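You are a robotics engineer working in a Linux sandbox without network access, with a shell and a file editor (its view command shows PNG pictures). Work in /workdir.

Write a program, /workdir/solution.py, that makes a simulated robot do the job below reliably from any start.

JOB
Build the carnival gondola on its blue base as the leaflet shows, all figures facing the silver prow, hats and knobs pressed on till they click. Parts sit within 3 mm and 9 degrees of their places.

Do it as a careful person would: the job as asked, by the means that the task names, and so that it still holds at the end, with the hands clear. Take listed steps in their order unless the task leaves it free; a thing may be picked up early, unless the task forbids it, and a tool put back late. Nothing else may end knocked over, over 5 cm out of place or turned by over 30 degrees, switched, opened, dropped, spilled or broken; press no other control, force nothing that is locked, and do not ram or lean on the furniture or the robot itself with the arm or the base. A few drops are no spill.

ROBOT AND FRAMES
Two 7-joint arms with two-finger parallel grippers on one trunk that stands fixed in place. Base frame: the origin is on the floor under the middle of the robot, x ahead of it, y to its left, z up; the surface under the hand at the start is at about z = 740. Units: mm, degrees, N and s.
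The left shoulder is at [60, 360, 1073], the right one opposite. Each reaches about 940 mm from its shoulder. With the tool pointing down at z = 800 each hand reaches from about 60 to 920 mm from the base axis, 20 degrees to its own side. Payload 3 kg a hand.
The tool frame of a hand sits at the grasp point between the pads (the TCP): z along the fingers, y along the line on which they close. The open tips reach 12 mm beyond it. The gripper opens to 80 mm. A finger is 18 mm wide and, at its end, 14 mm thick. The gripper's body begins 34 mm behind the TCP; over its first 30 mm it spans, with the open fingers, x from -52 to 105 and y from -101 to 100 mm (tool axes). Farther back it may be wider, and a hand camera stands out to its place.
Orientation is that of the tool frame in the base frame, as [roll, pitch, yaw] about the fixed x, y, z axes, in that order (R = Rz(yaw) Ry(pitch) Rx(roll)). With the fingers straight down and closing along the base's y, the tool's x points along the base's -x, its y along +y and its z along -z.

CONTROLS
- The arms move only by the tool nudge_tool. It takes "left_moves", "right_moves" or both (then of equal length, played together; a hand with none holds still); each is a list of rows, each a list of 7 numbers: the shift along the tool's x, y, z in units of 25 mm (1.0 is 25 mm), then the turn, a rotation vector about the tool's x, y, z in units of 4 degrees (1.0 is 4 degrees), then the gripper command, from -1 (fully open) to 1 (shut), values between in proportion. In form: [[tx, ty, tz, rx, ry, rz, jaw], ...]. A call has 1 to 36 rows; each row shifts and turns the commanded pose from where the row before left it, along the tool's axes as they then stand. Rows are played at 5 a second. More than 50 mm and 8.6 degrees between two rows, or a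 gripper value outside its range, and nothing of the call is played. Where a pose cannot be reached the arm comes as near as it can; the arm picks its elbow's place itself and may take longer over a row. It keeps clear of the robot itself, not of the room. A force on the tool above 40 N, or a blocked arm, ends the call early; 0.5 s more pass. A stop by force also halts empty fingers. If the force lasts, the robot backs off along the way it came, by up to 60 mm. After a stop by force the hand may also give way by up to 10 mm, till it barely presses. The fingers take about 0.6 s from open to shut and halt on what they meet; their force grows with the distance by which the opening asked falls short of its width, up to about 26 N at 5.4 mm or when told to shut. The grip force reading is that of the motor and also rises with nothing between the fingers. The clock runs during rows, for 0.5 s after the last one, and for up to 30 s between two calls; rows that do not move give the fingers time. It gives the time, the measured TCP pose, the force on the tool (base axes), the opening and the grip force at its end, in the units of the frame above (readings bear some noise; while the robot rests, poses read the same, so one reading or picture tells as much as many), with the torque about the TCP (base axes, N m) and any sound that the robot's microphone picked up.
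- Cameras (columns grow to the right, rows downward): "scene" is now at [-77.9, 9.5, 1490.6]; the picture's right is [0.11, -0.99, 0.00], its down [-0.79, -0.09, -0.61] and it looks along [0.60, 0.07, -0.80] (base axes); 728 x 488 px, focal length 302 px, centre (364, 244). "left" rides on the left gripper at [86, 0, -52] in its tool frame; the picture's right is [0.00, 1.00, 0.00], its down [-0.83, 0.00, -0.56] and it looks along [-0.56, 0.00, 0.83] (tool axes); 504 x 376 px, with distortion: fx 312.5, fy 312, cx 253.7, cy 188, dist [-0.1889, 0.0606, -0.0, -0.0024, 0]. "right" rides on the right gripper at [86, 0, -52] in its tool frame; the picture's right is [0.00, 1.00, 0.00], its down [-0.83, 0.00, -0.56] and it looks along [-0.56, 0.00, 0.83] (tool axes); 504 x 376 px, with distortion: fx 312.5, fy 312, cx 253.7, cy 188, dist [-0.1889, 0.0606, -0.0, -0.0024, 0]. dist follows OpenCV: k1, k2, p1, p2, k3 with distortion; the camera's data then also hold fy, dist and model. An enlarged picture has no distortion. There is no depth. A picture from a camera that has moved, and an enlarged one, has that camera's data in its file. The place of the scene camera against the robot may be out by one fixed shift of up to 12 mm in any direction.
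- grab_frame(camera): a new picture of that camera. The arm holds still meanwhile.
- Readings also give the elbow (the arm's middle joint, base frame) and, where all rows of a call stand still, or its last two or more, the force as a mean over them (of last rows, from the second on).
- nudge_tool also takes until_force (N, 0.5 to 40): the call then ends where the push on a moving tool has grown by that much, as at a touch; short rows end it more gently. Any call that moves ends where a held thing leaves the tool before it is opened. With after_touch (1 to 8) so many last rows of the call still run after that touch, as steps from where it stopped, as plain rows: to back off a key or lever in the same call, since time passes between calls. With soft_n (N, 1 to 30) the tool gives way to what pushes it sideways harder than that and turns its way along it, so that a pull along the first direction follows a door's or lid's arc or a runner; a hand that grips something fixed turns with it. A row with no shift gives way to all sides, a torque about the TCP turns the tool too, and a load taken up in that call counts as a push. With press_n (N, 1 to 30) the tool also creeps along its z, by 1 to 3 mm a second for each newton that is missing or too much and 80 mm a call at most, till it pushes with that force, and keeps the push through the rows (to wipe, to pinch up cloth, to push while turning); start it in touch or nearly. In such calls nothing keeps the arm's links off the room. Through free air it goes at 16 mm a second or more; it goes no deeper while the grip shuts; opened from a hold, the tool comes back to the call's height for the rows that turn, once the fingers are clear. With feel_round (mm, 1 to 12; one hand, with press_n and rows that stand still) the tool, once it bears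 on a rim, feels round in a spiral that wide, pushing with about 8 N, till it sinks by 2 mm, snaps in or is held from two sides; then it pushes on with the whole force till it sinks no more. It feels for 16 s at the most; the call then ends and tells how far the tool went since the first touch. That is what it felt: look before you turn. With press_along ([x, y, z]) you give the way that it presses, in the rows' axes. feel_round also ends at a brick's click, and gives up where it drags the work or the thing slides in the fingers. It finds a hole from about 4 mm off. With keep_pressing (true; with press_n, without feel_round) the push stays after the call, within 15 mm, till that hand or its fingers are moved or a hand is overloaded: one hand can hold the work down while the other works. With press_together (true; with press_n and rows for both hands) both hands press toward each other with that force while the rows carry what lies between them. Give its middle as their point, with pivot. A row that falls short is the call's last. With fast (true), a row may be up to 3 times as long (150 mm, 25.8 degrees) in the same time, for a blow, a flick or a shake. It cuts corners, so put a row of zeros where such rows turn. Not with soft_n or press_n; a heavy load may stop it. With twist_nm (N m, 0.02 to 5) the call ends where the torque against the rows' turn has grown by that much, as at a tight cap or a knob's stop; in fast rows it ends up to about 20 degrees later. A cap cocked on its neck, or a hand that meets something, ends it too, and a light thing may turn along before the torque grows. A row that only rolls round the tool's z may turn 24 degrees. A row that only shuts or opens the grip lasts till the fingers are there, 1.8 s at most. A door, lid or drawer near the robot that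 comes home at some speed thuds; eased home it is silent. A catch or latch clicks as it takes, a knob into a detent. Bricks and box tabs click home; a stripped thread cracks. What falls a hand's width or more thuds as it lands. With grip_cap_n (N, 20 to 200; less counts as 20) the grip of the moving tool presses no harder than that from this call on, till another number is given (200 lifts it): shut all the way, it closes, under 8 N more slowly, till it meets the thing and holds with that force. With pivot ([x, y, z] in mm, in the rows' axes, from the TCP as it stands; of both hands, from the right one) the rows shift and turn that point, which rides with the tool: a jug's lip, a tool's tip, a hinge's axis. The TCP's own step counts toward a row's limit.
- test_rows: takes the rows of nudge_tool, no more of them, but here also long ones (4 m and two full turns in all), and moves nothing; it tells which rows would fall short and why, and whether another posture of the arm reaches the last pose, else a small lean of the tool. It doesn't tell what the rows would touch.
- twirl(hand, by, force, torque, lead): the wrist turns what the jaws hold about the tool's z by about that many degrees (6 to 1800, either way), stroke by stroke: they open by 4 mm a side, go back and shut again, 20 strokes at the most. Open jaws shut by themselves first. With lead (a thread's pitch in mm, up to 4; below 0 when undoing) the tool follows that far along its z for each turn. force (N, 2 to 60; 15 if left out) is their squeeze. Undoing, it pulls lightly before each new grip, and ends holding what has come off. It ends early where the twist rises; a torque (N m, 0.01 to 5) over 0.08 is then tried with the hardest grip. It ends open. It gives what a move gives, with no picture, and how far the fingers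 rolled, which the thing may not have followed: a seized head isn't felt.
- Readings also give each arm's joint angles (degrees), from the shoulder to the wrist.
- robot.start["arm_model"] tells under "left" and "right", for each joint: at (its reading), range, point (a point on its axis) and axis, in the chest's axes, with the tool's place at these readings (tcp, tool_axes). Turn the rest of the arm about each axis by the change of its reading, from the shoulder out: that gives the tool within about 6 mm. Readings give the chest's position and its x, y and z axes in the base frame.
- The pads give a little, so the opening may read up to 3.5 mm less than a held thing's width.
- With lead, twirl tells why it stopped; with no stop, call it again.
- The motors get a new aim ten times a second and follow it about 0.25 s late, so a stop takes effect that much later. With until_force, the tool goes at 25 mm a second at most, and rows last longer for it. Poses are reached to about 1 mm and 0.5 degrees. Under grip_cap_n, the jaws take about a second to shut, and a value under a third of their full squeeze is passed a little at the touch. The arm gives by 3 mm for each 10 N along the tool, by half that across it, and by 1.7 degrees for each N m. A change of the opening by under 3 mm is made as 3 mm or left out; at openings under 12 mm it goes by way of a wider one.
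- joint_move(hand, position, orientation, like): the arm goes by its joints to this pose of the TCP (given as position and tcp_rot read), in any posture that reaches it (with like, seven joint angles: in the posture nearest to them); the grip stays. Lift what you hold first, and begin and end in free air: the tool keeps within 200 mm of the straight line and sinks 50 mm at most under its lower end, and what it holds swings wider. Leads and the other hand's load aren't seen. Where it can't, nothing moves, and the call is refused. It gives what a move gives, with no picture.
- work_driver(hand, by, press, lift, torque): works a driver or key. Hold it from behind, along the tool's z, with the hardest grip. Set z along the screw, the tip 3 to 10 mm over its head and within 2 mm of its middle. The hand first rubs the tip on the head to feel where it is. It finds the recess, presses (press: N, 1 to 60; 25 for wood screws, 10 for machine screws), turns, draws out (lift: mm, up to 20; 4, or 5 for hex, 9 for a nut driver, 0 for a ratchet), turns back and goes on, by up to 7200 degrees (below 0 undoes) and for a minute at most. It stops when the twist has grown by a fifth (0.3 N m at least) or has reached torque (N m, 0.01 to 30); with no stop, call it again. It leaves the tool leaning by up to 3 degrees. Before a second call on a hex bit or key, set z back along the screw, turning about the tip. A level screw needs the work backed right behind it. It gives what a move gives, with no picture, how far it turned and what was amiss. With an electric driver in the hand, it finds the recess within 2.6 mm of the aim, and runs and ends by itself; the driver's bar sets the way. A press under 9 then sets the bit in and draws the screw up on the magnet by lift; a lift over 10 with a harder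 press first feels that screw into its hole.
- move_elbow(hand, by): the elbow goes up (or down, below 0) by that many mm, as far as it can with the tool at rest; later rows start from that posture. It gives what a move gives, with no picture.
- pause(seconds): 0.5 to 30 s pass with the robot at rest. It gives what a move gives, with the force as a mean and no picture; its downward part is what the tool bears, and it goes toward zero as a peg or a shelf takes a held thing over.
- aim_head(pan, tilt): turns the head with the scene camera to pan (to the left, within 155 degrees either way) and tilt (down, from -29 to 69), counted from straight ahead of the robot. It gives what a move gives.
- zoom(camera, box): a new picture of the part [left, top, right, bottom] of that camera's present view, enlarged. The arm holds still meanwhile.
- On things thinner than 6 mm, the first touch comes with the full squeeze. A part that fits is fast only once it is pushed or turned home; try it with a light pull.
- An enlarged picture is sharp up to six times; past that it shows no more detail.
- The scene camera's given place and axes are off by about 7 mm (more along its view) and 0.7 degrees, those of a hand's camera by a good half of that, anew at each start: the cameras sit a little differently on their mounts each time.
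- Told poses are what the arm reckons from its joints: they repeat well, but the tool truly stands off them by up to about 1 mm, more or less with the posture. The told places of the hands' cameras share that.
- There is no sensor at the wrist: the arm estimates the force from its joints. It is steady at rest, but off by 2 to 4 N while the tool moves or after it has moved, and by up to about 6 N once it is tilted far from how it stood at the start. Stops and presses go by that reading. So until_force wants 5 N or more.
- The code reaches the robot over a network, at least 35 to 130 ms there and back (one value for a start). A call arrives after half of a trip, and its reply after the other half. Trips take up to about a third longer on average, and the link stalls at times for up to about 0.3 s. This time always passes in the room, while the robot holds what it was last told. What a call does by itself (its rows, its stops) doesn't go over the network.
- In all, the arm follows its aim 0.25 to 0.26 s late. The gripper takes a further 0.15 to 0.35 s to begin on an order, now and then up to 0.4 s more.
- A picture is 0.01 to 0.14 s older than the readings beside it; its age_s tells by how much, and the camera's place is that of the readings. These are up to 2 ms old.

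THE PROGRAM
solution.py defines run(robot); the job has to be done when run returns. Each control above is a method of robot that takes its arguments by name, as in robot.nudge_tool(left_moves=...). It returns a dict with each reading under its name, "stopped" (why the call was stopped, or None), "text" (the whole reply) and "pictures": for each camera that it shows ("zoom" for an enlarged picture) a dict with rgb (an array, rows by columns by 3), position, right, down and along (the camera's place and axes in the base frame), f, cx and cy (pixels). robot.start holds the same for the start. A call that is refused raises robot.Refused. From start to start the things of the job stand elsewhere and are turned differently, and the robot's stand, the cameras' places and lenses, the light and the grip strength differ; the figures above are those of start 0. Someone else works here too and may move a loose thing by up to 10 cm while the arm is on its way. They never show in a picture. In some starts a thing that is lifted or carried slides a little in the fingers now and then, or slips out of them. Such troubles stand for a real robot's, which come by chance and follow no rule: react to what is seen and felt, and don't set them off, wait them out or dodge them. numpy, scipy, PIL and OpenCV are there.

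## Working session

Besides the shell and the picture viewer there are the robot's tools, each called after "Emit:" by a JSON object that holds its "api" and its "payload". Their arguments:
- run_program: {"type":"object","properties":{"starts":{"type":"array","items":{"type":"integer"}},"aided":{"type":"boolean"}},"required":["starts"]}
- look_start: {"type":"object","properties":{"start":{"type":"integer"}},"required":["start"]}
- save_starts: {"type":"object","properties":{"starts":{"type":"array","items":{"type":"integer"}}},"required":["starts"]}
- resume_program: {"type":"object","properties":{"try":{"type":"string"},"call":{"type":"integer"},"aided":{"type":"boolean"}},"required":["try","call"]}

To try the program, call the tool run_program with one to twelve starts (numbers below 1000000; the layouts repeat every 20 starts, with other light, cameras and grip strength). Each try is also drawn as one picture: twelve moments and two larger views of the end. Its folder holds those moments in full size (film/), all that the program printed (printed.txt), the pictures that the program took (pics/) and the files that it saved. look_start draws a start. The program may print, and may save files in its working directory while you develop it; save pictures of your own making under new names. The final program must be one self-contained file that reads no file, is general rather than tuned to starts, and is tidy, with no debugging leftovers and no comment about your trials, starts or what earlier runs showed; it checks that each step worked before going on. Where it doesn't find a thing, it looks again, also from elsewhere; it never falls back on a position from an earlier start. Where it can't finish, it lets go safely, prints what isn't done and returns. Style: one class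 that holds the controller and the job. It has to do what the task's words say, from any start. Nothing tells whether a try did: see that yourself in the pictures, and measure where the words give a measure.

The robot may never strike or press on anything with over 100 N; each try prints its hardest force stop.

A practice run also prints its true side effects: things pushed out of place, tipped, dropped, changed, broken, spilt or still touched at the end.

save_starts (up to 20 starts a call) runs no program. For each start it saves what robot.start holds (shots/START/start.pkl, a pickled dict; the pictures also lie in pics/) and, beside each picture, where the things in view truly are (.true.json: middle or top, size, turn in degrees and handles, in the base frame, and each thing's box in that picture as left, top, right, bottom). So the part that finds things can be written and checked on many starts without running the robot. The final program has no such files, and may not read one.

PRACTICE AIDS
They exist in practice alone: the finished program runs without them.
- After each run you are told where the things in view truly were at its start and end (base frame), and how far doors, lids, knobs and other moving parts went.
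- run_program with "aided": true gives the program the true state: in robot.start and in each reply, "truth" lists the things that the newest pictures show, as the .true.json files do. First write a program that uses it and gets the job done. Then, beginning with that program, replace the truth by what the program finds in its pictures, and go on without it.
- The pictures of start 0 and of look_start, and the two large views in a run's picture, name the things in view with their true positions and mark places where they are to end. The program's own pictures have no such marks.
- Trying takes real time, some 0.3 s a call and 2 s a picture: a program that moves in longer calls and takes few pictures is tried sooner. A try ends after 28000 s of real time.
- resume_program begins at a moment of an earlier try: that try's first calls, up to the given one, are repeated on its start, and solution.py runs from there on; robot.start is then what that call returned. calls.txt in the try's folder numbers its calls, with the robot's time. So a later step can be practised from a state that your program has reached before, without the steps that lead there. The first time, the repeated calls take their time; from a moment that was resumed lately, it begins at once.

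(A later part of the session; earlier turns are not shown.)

```bash
cd /workdir && sed -n 266,374p src/6_job.py; cat dev/main.py dev/rec.py dev/t.py dev/ed.py build.sh
```

```text
            views.append(self.picture(hand, around(self.base, 20)))
        guess = Record(name="base", mesh=BASE_ON_BOARD, pose=self.base.pose)
        self.board.pose = None
        _, guess.pose = seek(views, guess, [shift(z=z) @ guess.pose @ turn(z=way) for z in range(-24, 25, 8) for way in (-1.5, 0, 1.5)],
                             grid(2, 30, 30, 4), 0.5)[0]
        fit(views, [(guess, leeway(5, [0.02, 0.02, 1]))], [([view], STAND) for view in views], reaches=np.geomspace(6, 1, 10))
        print("base", guess.pose[:3, 3], [edge_match(view, guess) for view in views])
        self.set_base(guess.pose)
        self.table = self.base.pose[2, 3] - 26.8
        overview.camera = self.base.pose @ inv(overview.base) @ overview.camera
        fit([overview], [], [([overview], leeway(12, 1))], lambda view: [self.base, self.board], np.geomspace(8, 2, 6))
        print("scene", edge_match(overview, self.board))
        self.head.camera = overview.camera


    # finding the parts

    def find_leaflet(self):
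        view = self.picture(self.head, apply(self.base.pose, [(x, y, z) for x in (-350, 350) for y, z in ((120, -27), (420, 260))]))
        poses = [self.base.pose @ shift(0, 200, -27) @ turn(z=way) for way in range(60, 121, 2)]
        _, self.leaflet.pose = seek([view], self.leaflet, poses, grid(3, 200, 100, 0) @ self.base.pose[:3, :3].T, 0.25)[0]
        fit([view], [(self.leaflet, leeway([8, 8, 0.1], [0.02, 0.02, 2]))], reaches=np.geomspace(10, 2, 6))

    def ground(self):
        return relief([self.board, self.base], 0, self.table)

    def spot(self, view, parts):
        """Looks all over a view for those of the parts whose places are not known, the large ones first."""
        view = shrunk(view, on_level(view, view.size / 2, self.table), 600, 1.4)
        x, y, _ = apply(inv(self.base.pose), on_level(view, np.indices(view.size).T, self.table + 15)).T
        area = ((x > -520) & (x < 440) & (y > -290) & (y < 250)).T
        plain = np.uint8(paint_map(view.rgb, "water") > 0.5)
        plain[tuple(outline(view, self.board, 20000)[1].round().astype(int).T[::-1])] = 1
        for part in sorted(parts, key=lambda part: -part.mesh.radius):
            if part.pose is None:
                known = [body for body in view.scene if body.mesh in (FINGER, PALM)] + self.things(self.base, self.board)
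                taken = cv2.dilate(np.max([plain] + [silhouette(view, body) for body in known], 0), np.ones((5, 5)))
                likely = [self.base.pose @ shift(*HOLDERS[part.name], -12)] if part.name in HOLDERS else []
                view.scene = known + [self.base, self.board]
                score, pose = find(view, part, area > taken, self.ground(), likely)
                print("   spot", part.name, round(score, 2))
                part.score = score
                if score > FAINTLY:
                    part.pose = pose

    def blocked(self, eye, points, *left_out):
        """The share of the points that things on the table or a loaded hand hide from the eye."""
        grippers = [body for hand in self.hands if hand.load for body in self.gripper(hand, self.tool(hand))]
        return hidden(eye, points, self.things(*left_out) + grippers).mean()

    def inspect(self, parts):
        """Measures parts from two or three sides with the cameras on the hands."""
        def drawback(part, eye):
            middle = middle_of(part)
            points = apply(part.pose, part.mesh.skin[part.mesh.skin[:, 2] > part.depth][:32]) + circle(5, 3, sides=32)
            sameness = sum(max(0, 1 - angle(eye - middle, view.camera[:3, 3] - middle) / 50) for view in part.views)
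            return 5 * self.blocked(eye, points, part) + 4 * sameness

        def in_sight(hand, part):
            eye, pixels = self.camera(hand)[:3, 3], self.lens_pixels(hand, around(part, 12))
            return (np.linalg.norm(middle_of(part) - eye) < 380 and drawback(part, eye) < 1
                    and np.all((pixels > 0) & (pixels < np.array(hand.lens["rgb"].shape[1::-1]) * [1, 0.68])))

        for part in parts:
            part.views = []
        for part in sorted(parts, key=lambda part: -part.mesh.radius):
            for count in (2, 3):
                while len(part.views) < count:
                    hand = self.take_stand(self.hands, middle_of(part), (45, 62), (280,), lambda eye: drawback(part, eye))
                    for other in parts:
                        if other is part or (len(other.views) < 2 and in_sight(hand, other)):
                            other.views.append(self.picture(hand, around(other, 14), 1.8))
                score, pose = recognise(part.views, part, 20, self.ground())
                print("   inspect", part.name, count, round(score, 2), pv(pose))
                if score > CLEARLY:
                    break
            part.pose, part.measured = pose, True
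            if score < FAIRLY:
                self.forget(part)

    def overviews(self):
        """Views of the table, first from the head, then from the hands, beginning where a part was last seen."""
        for hand in self.hands:
            self.park(hand)
        if self.leaflet.pose is None:
            self.find_leaflet()
        yield self.picture(self.head, apply(self.base.pose, [(x, y, z) for x in (-520, 440) for y, z in ((-280, -27), (230, 20))]), 4.5)
        spots = apply(self.base.pose, [(x, y, -16) for x in (-360, -140, 80, 300) for y in (-140, 60)])
        for target in sorted(spots, key=lambda spot: np.linalg.norm(spot - self.last_seen)):
            hand = self.take_stand(self.hands, target, (65, 80), (340,), lambda eye: angle(eye - target, UP) / 20)
            yield self.picture(hand, target + oblong(280, 280, 0), 1.8)

    def locate(self, parts):
        """Measures the parts, searching the table for those that are not where they were thought to be."""
        overviews = self.overviews()
        while True:
            self.inspect([part for part in parts if part.pose is not None and not part.measured])
            view = None if all(part.measured for part in parts) else next(overviews, None)
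            if not view:
                return
            self.spot(view, parts)

    # choosing a grip

    def reliefs(self, *left_out):
        things = self.things(*left_out) + [self.surroundings]
        return {margin: relief(things, margin, self.table) for margin in (2, 4, 7, 12, 20)}

    def access(self, hand, tools, grips, reliefs, inner=None):
_N=[0]; os.makedirs('show',exist_ok=True)
def SHOW(views,bodies,label=''):
    ims=[]
    for v in views:
        sc=min(376/v.size[1],700/v.size[0]); im=cv2.resize(np.clip(v.rgb[:,:,::-1]*1.3,0,255).astype(np.uint8),None,fx=sc,fy=sc,interpolation=cv2.INTER_AREA)
        for b,c in zip(bodies,[(0,255,0),(255,255,0),(255,0,255),(255,0,255)]+[(0,255,0)]*20):
            for p in ((outline(v,b,400)[1]+.5)*sc-.5).round().astype(int): im[min(p[1],im.shape[0]-1),min(p[0],im.shape[1]-1)]=c
        ims.append(np.pad(im[::-1,::-1],[(0,377-im.shape[0]),(0,2),(0,0)]))
    im=np.ascontiguousarray(np.hstack(ims)); _N[0]+=1
    cv2.putText(im,'%d %s %s'%(_N[0],bodies[0].name,label),(3,370),0,.6,(0,255,255),1); cv2.imwrite('show/%03d_%s.png'%(_N[0],bodies[0].name.replace(' ','')),im)
def run(robot):
    sys.stdout=open('log.txt','w',buffering=1); cv2.setNumThreads(1)
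    j=GondolaBuilder(Rec(robot))
    try: j.build()
    except Exception: traceback.print_exc(file=sys.stdout)
    print('END not done:',[p.name for p in j.parts if not p.done],'t',j.reading['t'],'cpu %.0f'%time.process_time())
    sys.stdout=sys.__stdout__; print(' '*3000)
import pickle,time,os,sys,traceback
np.set_printoptions(precision=2,suppress=True,linewidth=220)
def pv(T): return np.r_[T[:3,3],np.degrees(Rotation.from_matrix(T[:3,:3]).as_rotvec())]
class Rec:
    """records all calls; pictures are kept as PNG bytes"""
    def __init__(s,robot):
        s._r=robot; s.start=robot.start; s.Refused=robot.Refused; s._f=open('rec.pkl','wb'); s.n=0; s._put('start',{},robot.start)
    def _put(s,name,kw,o):
        if isinstance(o,dict):
            o=dict(o); o['pictures']={k:dict(p,rgb=cv2.imencode('.png',np.asarray(p['rgb'],np.uint8),[cv2.IMWRITE_PNG_COMPRESSION,1])[1]) for k,p in (o.get('pictures') or {}).items()}
        pickle.dump((name,kw,o),s._f); s._f.flush()
    def __getattr__(s,name):
        def call(**kw):
            s.n+=1
            try: o=getattr(s._r,name)(**kw)
            except s.Refused as e: s._put(name,kw,str(e)); print('   REFUSED',s.n,name,e); raise
            s._put(name,kw,o); s.last=o
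            extra=[l for l in o['text'].split('\n') if l and not l.startswith(('left_','right_','chest','head','t:','stops so far')) and 'joints allow' not in l] if name!='zoom' else []
            if extra: print('   #',s.n,name,extra)
            return o
        return call
import sys,pickle,glob,time,json
import numpy as np, cv2
np.set_printoptions(precision=2,suppress=True,linewidth=200)
for _f in sorted(glob.glob('/workdir/src/*.py')): exec(compile(open(_f).read(),_f,'exec'))
def told(p):
    return frame(Rotation.from_matrix(np.array([p['right'],p['down'],p['along']]).T).as_matrix(),p['position'])
def toolpose(st,h): return frame(Rotation.from_euler('xyz',st[h+'_tcp_rot'],degrees=True).as_matrix(),st[h+'_position'])
def pv(T): return np.r_[T[:3,3],np.degrees(Rotation.from_matrix(T[:3,:3]).as_rotvec())]
def draw(v,bodies,others=(),sc=1,flip=True,label='',gain=1.0,n=500):
    im=cv2.resize(np.clip(v.rgb[:,:,::-1]*float(gain),0,255).astype(np.uint8),None,fx=sc,fy=sc,interpolation=cv2.INTER_CUBIC)
    for b in bodies:
        P,px,nr=outline(v,b,n)
        for p in ((px+.5)*sc-.5).round().astype(int): im[p[1],p[0]]=(0,255,0)
    if flip: im=np.ascontiguousarray(im[::-1,::-1])
    cv2.putText(im,label,(3,12),0,0.45,(0,255,255),1)
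    return im
def sheet(ims,cols,out='/tmp/m.png'):
    h=max(i.shape[0] for i in ims); w=max(i.shape[1] for i in ims)
    M=np.zeros((-(-len(ims)//cols)*h,min(cols,len(ims))*w,3),np.uint8)
    for k,i in enumerate(ims): M[k//cols*h:k//cols*h+i.shape[0],k%cols*w:k%cols*w+i.shape[1]]=i
    cv2.imwrite(out,M)
def rect(v,T,xr,yr,s,grid=10,gain=1.3):
    """picture laid on the xy plane of T, y up"""
    X,Y=np.meshgrid(np.arange(xr[0],xr[1],1/s),np.arange(yr[1],yr[0],-1/s))
    px=project(v,apply(T,np.dstack([X,Y,0*X]))).astype(np.float32)
    im=np.clip(cv2.remap(v.rgb.astype(np.float32),px,None,cv2.INTER_CUBIC)[:,:,::-1]*gain,0,255).astype(np.uint8).copy()
    if grid:
        for x in range(int(np.ceil(xr[0]/grid))*grid,int(xr[1]),grid):
            cv2.putText(im,str(x),(int((x-xr[0])*s)-6,10),0,.33,(0,255,255),1)
            for y in range(int(np.ceil(yr[0]/grid))*grid,int(yr[1]),grid): cv2.drawMarker(im,(round((x-xr[0])*s),round((yr[1]-y)*s)),(0,255,0),0,3)
        for y in range(int(np.ceil(yr[0]/grid))*grid,int(yr[1]),grid): cv2.putText(im,str(y),(0,int((yr[1]-y)*s)+3),0,.33,(0,255,255),1)
    return im

def calls(run):
    f=open('/workdir/runs/%s/rec.pkl'%run,'rb')
    while True:
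        try: name,kw,o=pickle.load(f)
        except Exception: return
        if isinstance(o,dict): o['pictures']={k:dict(p,rgb=cv2.imdecode(p['rgb'],1)) for k,p in o['pictures'].items()}
        yield name,kw,o
class End(BaseException): pass
class Replay:
    class Refused(Exception): pass
    def __init__(s,run): s.it=calls(run); s.start=next(s.it)[2]; s.n=0
    def __getattr__(s,name):
        def call(**kw):
            s.n+=1
            try: n,k,o=next(s.it)
            except StopIteration: raise End('log over at %d %s'%(s.n,name))
            if n!=name: raise End('diverged at %d: %s, log has %s'%(s.n,name,n))
            if isinstance(o,str): raise s.Refused(o)
            s.last=o; return o
        return call
def RUN(k): return '010_start0' if k==0 else '011_start%d'%k if k<11 else '012_start%d'%k
def data(k): return pickle.load(open('/workdir/runs/%s/data.pkl'%RUN(k),'rb'))
TN={'gondola hull':'hull','red seat':'seat','pink lady figure':'lady','purple gentleman figure':'gentleman','striped gondolier figure':'gondolier','silver prow comb':'comb','gold stern curl':'curl','wooden oar':'oar','little lantern':'lantern','red striped pole':'red pole','blue striped pole':'blue pole','straw hat':'straw hat','black hat':'black hat','gold knob':'first knob'}
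def mkview(d,scene=()): return make_view(d['rgb'],d['camera'],d['f'],d['centre'],scene,tools=d['tools'])
def ready(k,V=None):
    """builder after get_ready, replayed from the collection run"""
    r=Replay(RUN(k)); j=GondolaBuilder(r); j.travel=lambda *a,**kw:None; it=r.it
    def skip():
        for c in it:
            if c[0]=='joint_move' or (c[0]=='nudge_tool' and np.abs(np.array(list(c[1].values())[0])[:,:6]).max()>1e-6): j.note(c[2]); continue
            yield c
    r.it=skip(); pic=j.picture
    if V is not None: j.picture=lambda *a:(V.append(pic(*a)),V[-1])[1]
    j.get_ready(); return j
def SHOW(*a): pass
class F:
    """with F('src/x.py') as f: f.cut(a,b,new); f.rep(a,b)"""
    def __init__(s,p): s.p='/workdir/'+p; s.s=open(s.p).read()
    def __enter__(s): return s
    def __exit__(s,e,*a):
        if e is None: open(s.p,'w').write(s.s)
    def cut(s,a,b,new):
        assert s.s.count(a)==1,(a,s.s.count(a)); i=s.s.index(a); k=s.s.index(b,i+1) if b else len(s.s); s.s=s.s[:i]+new+s.s[k:]
    def rep(s,a,b,n=1):
        assert s.s.count(a)==n,(a,s.s.count(a)); s.s=s.s.replace(a,b)
#!/bin/sh
cd /workdir; cat src/*.py "$@" > solution.py; python -c "import ast;ast.parse(open('solution.py').read())"; wc -l solution.py
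```

```bash
cd /workdir && cat src/1_geom.py src/2_models.py
```

```text
"""Builds the carnival gondola with two arms.

Every part has a mesh. Parts are found, and measured in the fingers and over their seats, by fitting
these meshes to the edges in the pictures. Poses are 4 x 4 matrices, lengths are in mm. A part's frame
has its origin at the middle of its foot, z up and x toward the prow.
"""
import copy
import functools
import itertools
from types import SimpleNamespace as Record

import cv2
import numpy as np
from scipy.spatial import ConvexHull
from scipy.spatial.transform import Rotation

# ---------------------------------------------------------------------------------------- geometry

UP = np.array([0.0, 0.0, 1.0])


def unit(v):
    v = np.asarray(v, float)
    return v / np.maximum(np.linalg.norm(v, axis=-1, keepdims=True), 1e-12)


def frame(rotation=np.eye(3), origin=(0, 0, 0)):
    pose = np.eye(4)
    pose[:3, :3], pose[:3, 3] = rotation, origin
    return pose


def shift(x=0.0, y=0.0, z=0.0):
    return frame(origin=(x, y, z))


def spin(vector):
    """The rotation matrix of a rotation vector in radians."""
    return cv2.Rodrigues(np.asarray(vector, float))[0]


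def turn(x=0.0, y=0.0, z=0.0):
    return frame(spin(np.radians([x, y, z])))


def inv(pose):
    return frame(pose[:3, :3].T, -pose[:3, :3].T @ pose[:3, 3])


def apply(pose, points):
    return np.asarray(points, float) @ pose[:3, :3].T + pose[:3, 3]


def turn_between(a, b):
    """The rotation vector, in a's axes and in radians, that leads from a to b."""
    return Rotation.from_matrix(a[:3, :3].T @ b[:3, :3]).as_rotvec()


def angle(u, v):
    return np.degrees(np.arccos(np.clip(unit(u) @ unit(v), -1, 1)))


def gap(a, b):
    """The distance and the angle between two poses."""
    cosine = (np.trace(a[:3, :3].T @ b[:3, :3]) - 1) / 2
    return np.linalg.norm(a[:3, 3] - b[:3, 3]), np.degrees(np.arccos(np.clip(cosine, -1, 1)))


def line(a, b, mm, degrees):
    """Poses on the straight way from a (left out) to b, no farther apart than given."""
    distance, rotation = gap(a, b)
    count = max(1, int(np.ceil(max(distance / mm, rotation / degrees) - 1e-6)))
    vector = turn_between(a, b)
    return [frame(a[:3, :3] @ spin(vector * s), a[:3, 3] + (b[:3, 3] - a[:3, 3]) * s)
            for s in np.arange(1, count + 1) / count]


def twisted(pose, twist, centre):
    """The pose, turned about a centre by twist[3:] and shifted by twist[:3]."""
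    rotation = spin(twist[3:])
    return frame(rotation, centre - rotation @ centre + twist[:3]) @ pose


# ------------------------------------------------------------------------------------------ meshes
# A shell is a list of (triangle, paint); triangles run counter-clockwise as seen from outside.


def cross2(a, b):
    return a[..., 0] * b[..., 1] - a[..., 1] * b[..., 0]


def cap(outline, paint):
    """Fills a flat outline by clipping its ears."""
    points = np.asarray(outline, float)
    normal = np.cross(points, np.roll(points, -1, 0)).sum(0)
    if np.linalg.norm(normal) < 1e-9:
        return []
    along = unit(points[1] - points[0])
    flat = points @ np.array([along, np.cross(unit(normal), along)]).T
    left, shell = list(range(len(points))), []
    while len(left) > 2:
        for i in range(len(left)):
            ear = [left[i - 2], left[i - 1], left[i]]
            a, b, c = flat[ear]
            rest = flat[[k for k in left if k not in ear]]
            sides = [cross2(q - p, rest - p) > -1e-9 for p, q in ((a, b), (b, c), (c, a))]
            if cross2(b - a, c - b) > 1e-9 and not np.all(sides, 0).any():
                break
        shell.append((points[ear], paint))
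        left.remove(ear[1])
    return shell


def loft(rings, paint, closed=True):
    """Skins rings of equal length, from the lowest up. paint is a name or a function of the place."""
    rings = np.asarray(rings, float)
    paint_at = paint if callable(paint) else lambda point: paint
    shell = []
    for low, high in zip(rings, rings[1:]):
        for i in range(len(low)):
            quad = np.array([low[i - 1], low[i], high[i], high[i - 1]])
            shell += [(quad[corners], paint_at(quad.mean(0))) for corners in ([0, 1, 2], [0, 2, 3])]
    if closed:
        shell += cap(rings[0][::-1], paint_at(rings[0].mean(0))) + cap(rings[-1], paint_at(rings[-1].mean(0)))
    return shell


def circle(radius, z, x=0.0, y=0.0, sides=24):
    turns = np.arange(sides) * 2 * np.pi / sides
    return np.c_[x + radius * np.cos(turns), y + radius * np.sin(turns), np.full(sides, z)]


def oblong(length, width, z, x=0.0, y=0.0):
    return np.array([[x + i * length / 2, y + j * width / 2, z] for i, j in ((1, 1), (-1, 1), (-1, -1), (1, -1))])


def lathe(profile, paint, x=0.0, y=0.0):
    return loft([circle(radius, z, x, y) for radius, z in profile], paint)


def post(profile, paint, x=0.0, y=0.0):
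    return loft([oblong(length, width, z, x, y) for length, width, z in profile], paint)


def block(length, width, low, high, paint, x=0.0, y=0.0):
    return post([(length, width, low), (length, width, high)], paint, x, y)


def placed(pose, shell):
    return [(apply(pose, triangle), paint) for triangle, paint in shell]


def plate(outline, thickness, paint):
    """An upright plate whose outline is given counter-clockwise as (x, z)."""
    rings = [[(x, y, z) for x, z in outline] for y in (thickness / 2, -thickness / 2)]
    return loft(rings, paint)


def opening(outline):
    """The mouth of a hole, as a dark patch on the face it is cut in."""
    return cap(np.asarray(outline) + 0.01 * UP, "hole")


def mesh(shell, spacing=2.0):
    """Indexes a shell: its edges with the faces beside them, and points strewn over its surface."""
    triangles = np.array([triangle for triangle, _ in shell])
    normals = np.cross(triangles[:, 1] - triangles[:, 0], triangles[:, 2] - triangles[:, 0])
    areas = np.linalg.norm(normals, axis=1) / 2
    real = areas > 1e-7
    triangles, normals, areas = triangles[real], unit(normals[real]), areas[real]
    paints = np.array([paint for _, paint in shell])[real]
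    corners, faces = np.unique(triangles.reshape(-1, 3).round(5) + 0.0, axis=0, return_inverse=True)
    faces = faces.reshape(-1, 3)
    beside = {}
    for face, (a, b, c) in enumerate(faces):
        for edge in ((a, b), (b, c), (c, a)):
            beside.setdefault((min(edge), max(edge)), []).append(face)
    sides = np.array([(pair[0], pair[-1]) for pair in beside.values()])
    one, other = sides.T
    sharp = (one == other) | (paints[one] != paints[other]) | ((normals[one] * normals[other]).sum(1) < 0.62)
    random = np.random.default_rng(0)
    count = int(areas.sum() / spacing ** 2)
    strewn = np.searchsorted(np.cumsum(areas), (random.permutation(count) + 0.5) / count * areas.sum())
    skin = np.einsum("nk,nkd->nd", random.dirichlet([1, 1, 1], count), triangles[strewn])
    middle = (corners.min(0) + corners.max(0)) / 2
    return Record(corners=corners, faces=faces, normals=normals, paints=paints, edges=np.array(list(beside)),
                  sides=sides, sharp=sharp, skin=skin, skin_faces=strewn, middle=middle,
                  radius=np.linalg.norm(corners - middle, axis=1).max())


# ------------------------------------------------------------------------------------------- parts


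def ball(radius, z, low, high, paint):
    return lathe([(radius * np.cos(a), z + radius * np.sin(a)) for a in np.radians(np.linspace(low, high, 8))], paint)


def square_peg(low, x):
    return post([(6, 6, low), (6, 6, low + 8.5), (4, 4, low + 10)], "wood", x)


def round_peg(radius, low, high, x=0.0, y=0.0):
    return lathe([(radius, low), (radius, high - 1.5), (radius - 1, high)], "wood", x, y)


def tabbed(length, outline, paint):
    """A plate with a chamfered tab at its foot."""
    return (plate([(-length / 2, 1.5), (length / 2, 1.5)] + outline, 4, paint)
            + post([(length - 2, 2, 0), (length, 4, 1.49)], paint))


def base_shell():
    holes = [circle(5.75, 0, -35, 47), circle(5.75, 0, 40, 47), oblong(16.4, 4.5, 0, -140, -46)]
    return (block(350, 130, -16, 0, "water") + sum(map(opening, holes), [])
            + round_peg(3, 0, 8, -72, -8) + round_peg(4.5, 0, 8, 72, -8))


def board_shell():
    """The board with the strips that hold the base and with the holders, in the frame of the base."""
    shell = block(820, 320, -27, -16, "wood", 0, -75)
    for side in (-1, 1):
        shell += block(120, 10, -16, -10, "wood", 0, 71 * side) + block(10, 80, -16, -10, "wood", 181 * side)
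    return shell + sum((block(38, 22, -16, 1, "wood", x, y) for x, y in HOLDERS.values()), [])


def hull_shell():
    stations = [0, 30, 60, 88, 110, 128, 141, 150]
    beams = [24.9, 24.6, 22.9, 19.4, 15.1, 10.4, 6.2, 2.9]
    decks = [24, 24.2, 25.6, 28.7, 32.5, 36.6, 40.2, 43]
    keels = [0, 0, 0, 0, 4.7, 13.8, 22.9, 30.5]

    def section(x, floor=None):
        beam, deck, keel = (np.interp(abs(x), stations, values) for values in (beams, decks, keels))
        well = 17 if abs(x) < 55 else 0.6 * beam
        side = [(0.72 * beam, keel), (beam + 0.55, deck - 1), (beam, deck), (well, deck), (well, floor or deck)]
        return [(x, y, z) for y, z in side] + [(x, -y, z) for y, z in side[::-1]]

    def mouth(length, width, x):
        return opening([(u, v, np.interp(abs(u), stations, decks)) for u, v, _ in oblong(length, width, 0, x)])

    def paint(point):
        return "trim" if abs(point[1]) > np.interp(abs(point[0]), stations, beams) + 0.1 else "black"

    ends = [52] + stations[2:]
    sections = ([section(-x) for x in ends[::-1]] + [section(x, 7) for x in (-52, -30, 0, 30, 52)]
                + [section(x) for x in ends])
    return (loft(sections, paint) + mouth(14.5, 4.5, -119) + mouth(14.5, 4.5, 119) + mouth(6.6, 6.6, 85)
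            + block(24, 24, 24, 31, "red", -80) + square_peg(31, -80) + block(4, 34, 7, 14, "black", -19)
            + cap(oblong(69, 34, 7.3, 17.5), "red") + square_peg(8, 28))


def comb_shell():
    teeth = [(x, z + 5 * k) for k in range(6) for x, z in ((9, 22), (19, 22.6), (19, 25), (9, 25))]
    return tabbed(14, [(7, 14), *teeth, (10, 53), (24, 55), (25, 64), (19, 72), (8, 76), (-2, 74), (-6, 68), (0, 63),
                       (1, 56), (0, 47), (-8, 46), (-8, 43.5), (0, 42), (-1, 26), (-7, 14)], "silver")


def curl_shell():
    def spoke(degrees):
        return np.array([np.cos(np.radians(degrees)), np.sin(np.radians(degrees))])

    def spiral(degrees, out):
        share = (180 - degrees) / 270
        return [1.5, 43.9] + (11.05 - 2.55 * share - 1.25 * share ** 2 + out) * spoke(degrees)

    turns = np.linspace(160, -80, 13)
    return tabbed(14, [(7, 14), (1.25, 22.8), (-6.9, 43.8), *(spiral(a, -2.87) for a in turns),
                       *(spiral(-80, 0) + 2.87 * spoke(a) for a in (145, 190, 235)),
                       *(spiral(a, 2.87) for a in turns[::-1]), (-12.5, 43), (-5.55, 24.8), (-7, 14)], "gold")


def oar_shell():
    return tabbed(16, [(8, 13), (9, 13), (21, 35.2), (60.3, 81.1), (60.6, 83.8), (58.6, 86), (55.7, 85), (17.7, 40.6),
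                       (16.6, 40.6), (-9, 13), (-8, 13)], "oak")


def seat_shell():
    return (post([(28, 31.3, 0), (30, 33.3, 1.3), (30, 33.3, 12)], "red") + square_peg(12, 3)
            + block(5.7, 32.9, 12, 40.2, "red", -12.2) + block(5.8, 33.4, 40.2, 42.7, "gold", -12.2))


def lantern_shell():
    return (post([(4, 4, 0), (6, 6, 1.5), (6, 6, 27)], "gold")
            + lathe([(6.8, 27), (6.8, 28.3), (6.5, 28.3), (6.5, 40.2), (7.45, 40.2), (7.45, 41.8), (1.3, 47.6)], "gold"))


def figure_shell(dress, stripes, mask, crown):
    def band(low, high, start, end, paint):
        rings = [[apply(shift(z=37) @ turn(z=a) @ turn(y=-rise), [radius, 0, 0])
                  for radius, way in ((8.9, 1), (8.4, -1)) for a in np.linspace(start, end, 11)[::way]]
                 for rise in np.linspace(low, high, 1 + round((high - low) / 16))]
        return loft(rings, paint)

    marks = [13 + 4 * k + step for k in range(4) for step in (0, 1.85)] if stripes else []
    heights, radii = [0, 1, 12, 24, 27.9, 30], [9.3, 10, 10, 8.8, 7.3, 4.5]
    shell = lathe([(np.interp(z, heights, radii), z) for z in sorted(heights + marks)],
                  lambda point: stripes if np.searchsorted(marks, point[2]) % 2 else dress)
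    for y in (-3.25, 3.25):
        shell += placed(shift(0, y, 38.4) @ turn(y=90), loft([circle(1, z, sides=8) for z in (7.4, 8.5)], "black"))
    return (shell + ball(8.55, 37, -60, 61, "skin") + band(-38, 50.3, 80, 280, "hair")
            + (band(-9.5, 26.6, -70, 70, mask) if mask else []) + crown)


def straw_hat_shell():
    return lathe([(13, 0), (13, 1.5), (7.5, 1.5), (7.5, 4.85), (7.5, 9.3), (6.9, 10)],
                 lambda point: "red" if 2 < point[2] < 4.85 else "straw")


def black_hat_shell():
    brim = [apply(turn(z=corner) @ shift(13.4) @ turn(z=a), [2.4, 0, 0])
            for corner in (0, 120, 240) for a in (-60, -20, 20, 60)]
    return loft([brim, brim + 5 * UP], "black") + lathe([(6.45, 5), (6.45, 8.9), (4.95, 10.9)], "black")


def pole_shell(paint):
    return (lathe([(4.5, 0), (5.5, 1.5), (5.5, 14), (5.5, 104.5)], lambda point: paint if 15 < point[2] < 104 else "white")
            + round_peg(2.2, 104.5, 110))


def knob_shell():
    return (lathe([(5.95, 0), (6.95, 1), (6.95, 9), (5.5, 12.4), (2.5, 15), (0.6, 17.9)], "gold")
            + cap(circle(3.3, -0.01)[::-1], "hole"))


def finger_shell():
    """One finger, with its pad on the plane y = 0."""
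    def sections(rows):
        return [oblong(2 * half, outer - inner, z, 0, (inner + outer) / 2) for half, inner, outer, z in rows]

    return (loft(sections([(8.8, -0.05, 9.39, -5.02), (8.61, -0.05, 9.48, 10.28)]), "black")
            + loft(sections([(10.48, 17.39, 25.11, -22), (8.8, 7.76, 15.43, -5.02), (8.8, 9.4, 14.34, -5.01),
                             (8.61, 9.49, 14.26, 10.28)]), "white")
            + loft(sections([(8.5, 0, 14, 10.3), (6.5, 0, 14, 12)]), "plain")
            + loft(sections([(10.5, 17.4, 26, -34), (10.5, 17.4, 26, -22.1)]), "plain"))


def palm_shell():
    """The gripper's body with its camera and the wrist's last link."""
    return (block(40, 202, -100, -34, "plain") + block(62, 64, -107, -88, "plain")
            + block(26, 32, -80, -45, "plain", -39) + block(60, 14, -95, -64, "plain", 55)
            + placed(shift(92.5, 0, -64.5) @ turn(y=-34), block(25, 25, -12.5, 12.5, "plain"))
            + lathe([(46, -200), (46, -107)], "plain") + block(50, 190, -145, -105, "plain"))


def surroundings_shell():
    """Stands for whatever else is on the table behind and beside the board."""
    return (block(1400, 250, -27, 100, "plain", 0, 355)
            + block(200, 600, -27, 20, "plain", 540, -70) + block(200, 600, -27, 20, "plain", -640, -70))


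def leaflet_shell():
    """The stand, and on it the sheet with its drawing from above."""
    sheet = cap(oblong(298, 420, 1, 149), "white") + cap(oblong(52, 137, 2, 48, -126.5), "water")
    return plate([(0, 0), (193, 0), (143, 265), (141, 265)], 420, "plain") + placed(turn(y=-62), sheet)


def grip(point, width, ways, lean, slack=6.0, cost=0.0):
    """Where the middle of the pads goes on a part and how thick it is there. The fingers close level, in one
    of these ways (degrees about z; None for any); the tool may lean so far about that line and sit so much higher."""
    return Record(point=point, width=width, ways=ways, lean=lean, slack=slack, cost=cost)


def kit():
    """The parts in the leaflet's order, each with its seat on its parent, the depth to which it goes in
    and the number of turns about z that look the same."""
    def part(name, shell, parent, seat, depth, symmetry, grips, clicks=False, usual=0.7):
        return Record(name=name, mesh=mesh(shell), pose=None, parent=parent, seat=shift(*seat), depth=depth,
                      symmetry=symmetry, grips=grips, clicks=clicks, usual=usual, measured=False, done=False)

    across, along = (0, 180), (90, 270)
    beam = [grip((x, 0, 19), 50, across, 15, 3, abs(x) / 10) for x in (0, -15, 15, -30, 30)]
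    shaft = [grip((x, 0, z), 4, across, 60, 4, x / 40) for x, z in ((7, 24), (27, 49), (38, 61), (49, 73))]
    backrest = [grip((-12.2, 0, 33), 5.7, along, 90, 4), grip((-12.2, 0, 31), 33, across, 90, 7, 0.3)]
    head = [grip((0, 0, 37), 17, None, 90, 4)]
    stem = [grip((0, 0, 85), 11, None, 90, 9)]
    drum = [grip((0, 0, 5.5), 14, None, 90, 7.5)]
    brim = [grip(apply(turn(z=way), (3.3, 0, 9)), 25, (way + 90, way + 270), 0, 3) for way in (0, 120, 240)]
    spike, bun = round_peg(2.2, 44.5, 49.8), ball(3.96, 46.05, -25, 85, "hair")
    return [
        part("hull", hull_shell(), "base", (0, -8, 0), 8, 1, beam, usual=0.52),
        part("curl", curl_shell(), "hull", (-119, 0, 22), 14, 1, [grip((0.5, 0, 46), 4, across, 45)]),
        part("comb", comb_shell(), "hull", (119, 0, 22), 14, 1, [grip((7, 0, 56), 4, across, 45)]),
        part("seat", seat_shell(), "hull", (-36.5, 0, 7), 18, 1, backrest),
        part("lantern", lantern_shell(), "hull", (85, 0, 16), 13, 4, [grip((0, 0, 35), 14, None, 90, 7)]),
        part("gondolier", figure_shell("white", "red", None, spike), "hull", (-80, 0, 31), 10, 1, head),
        part("lady", figure_shell("pink", None, "gold", bun), "seat", (3, 0, 12), 10, 1, head),
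        part("gentleman", figure_shell("purple", None, "white", spike), "hull", (28, 0, 7.5), 10.5, 1, head),
        part("straw hat", straw_hat_shell(), "gondolier", (0, 0, 44.5), 5.5, ROUND,
             [grip((0, 0, 11), 15, None, 0, 3.5)], True),
        part("black hat", black_hat_shell(), "gentleman", (0, 0, 44.5), 5.5, 3,
             brim, True),
        part("oar", oar_shell(), "base", (-140, -46, -12), 12, 1, shaft),
        part("red pole", pole_shell("red stripes"), "base", (-35, 47, -12), 12, ROUND, stem, usual=0.57),
        part("blue pole", pole_shell("blue stripes"), "base", (40, 47, -12), 12, ROUND, stem, usual=0.57),
        part("first knob", knob_shell(), "red pole", (0, 0, 104.5), 5.5, ROUND, drum, True),
        part("second knob", knob_shell(), "blue pole", (0, 0, 104.5), 5.5, ROUND, drum, True),
    ]


ROUND = 24
HOLDERS = {"curl": (240, -10), "comb": (240, 50), "oar": (232, -70), "lantern": (300, 50), "red pole": (345, 0),
           "blue pole": (345, -65)}
FINGER, PALM = mesh(finger_shell(), 3), mesh(palm_shell(), 10)
```

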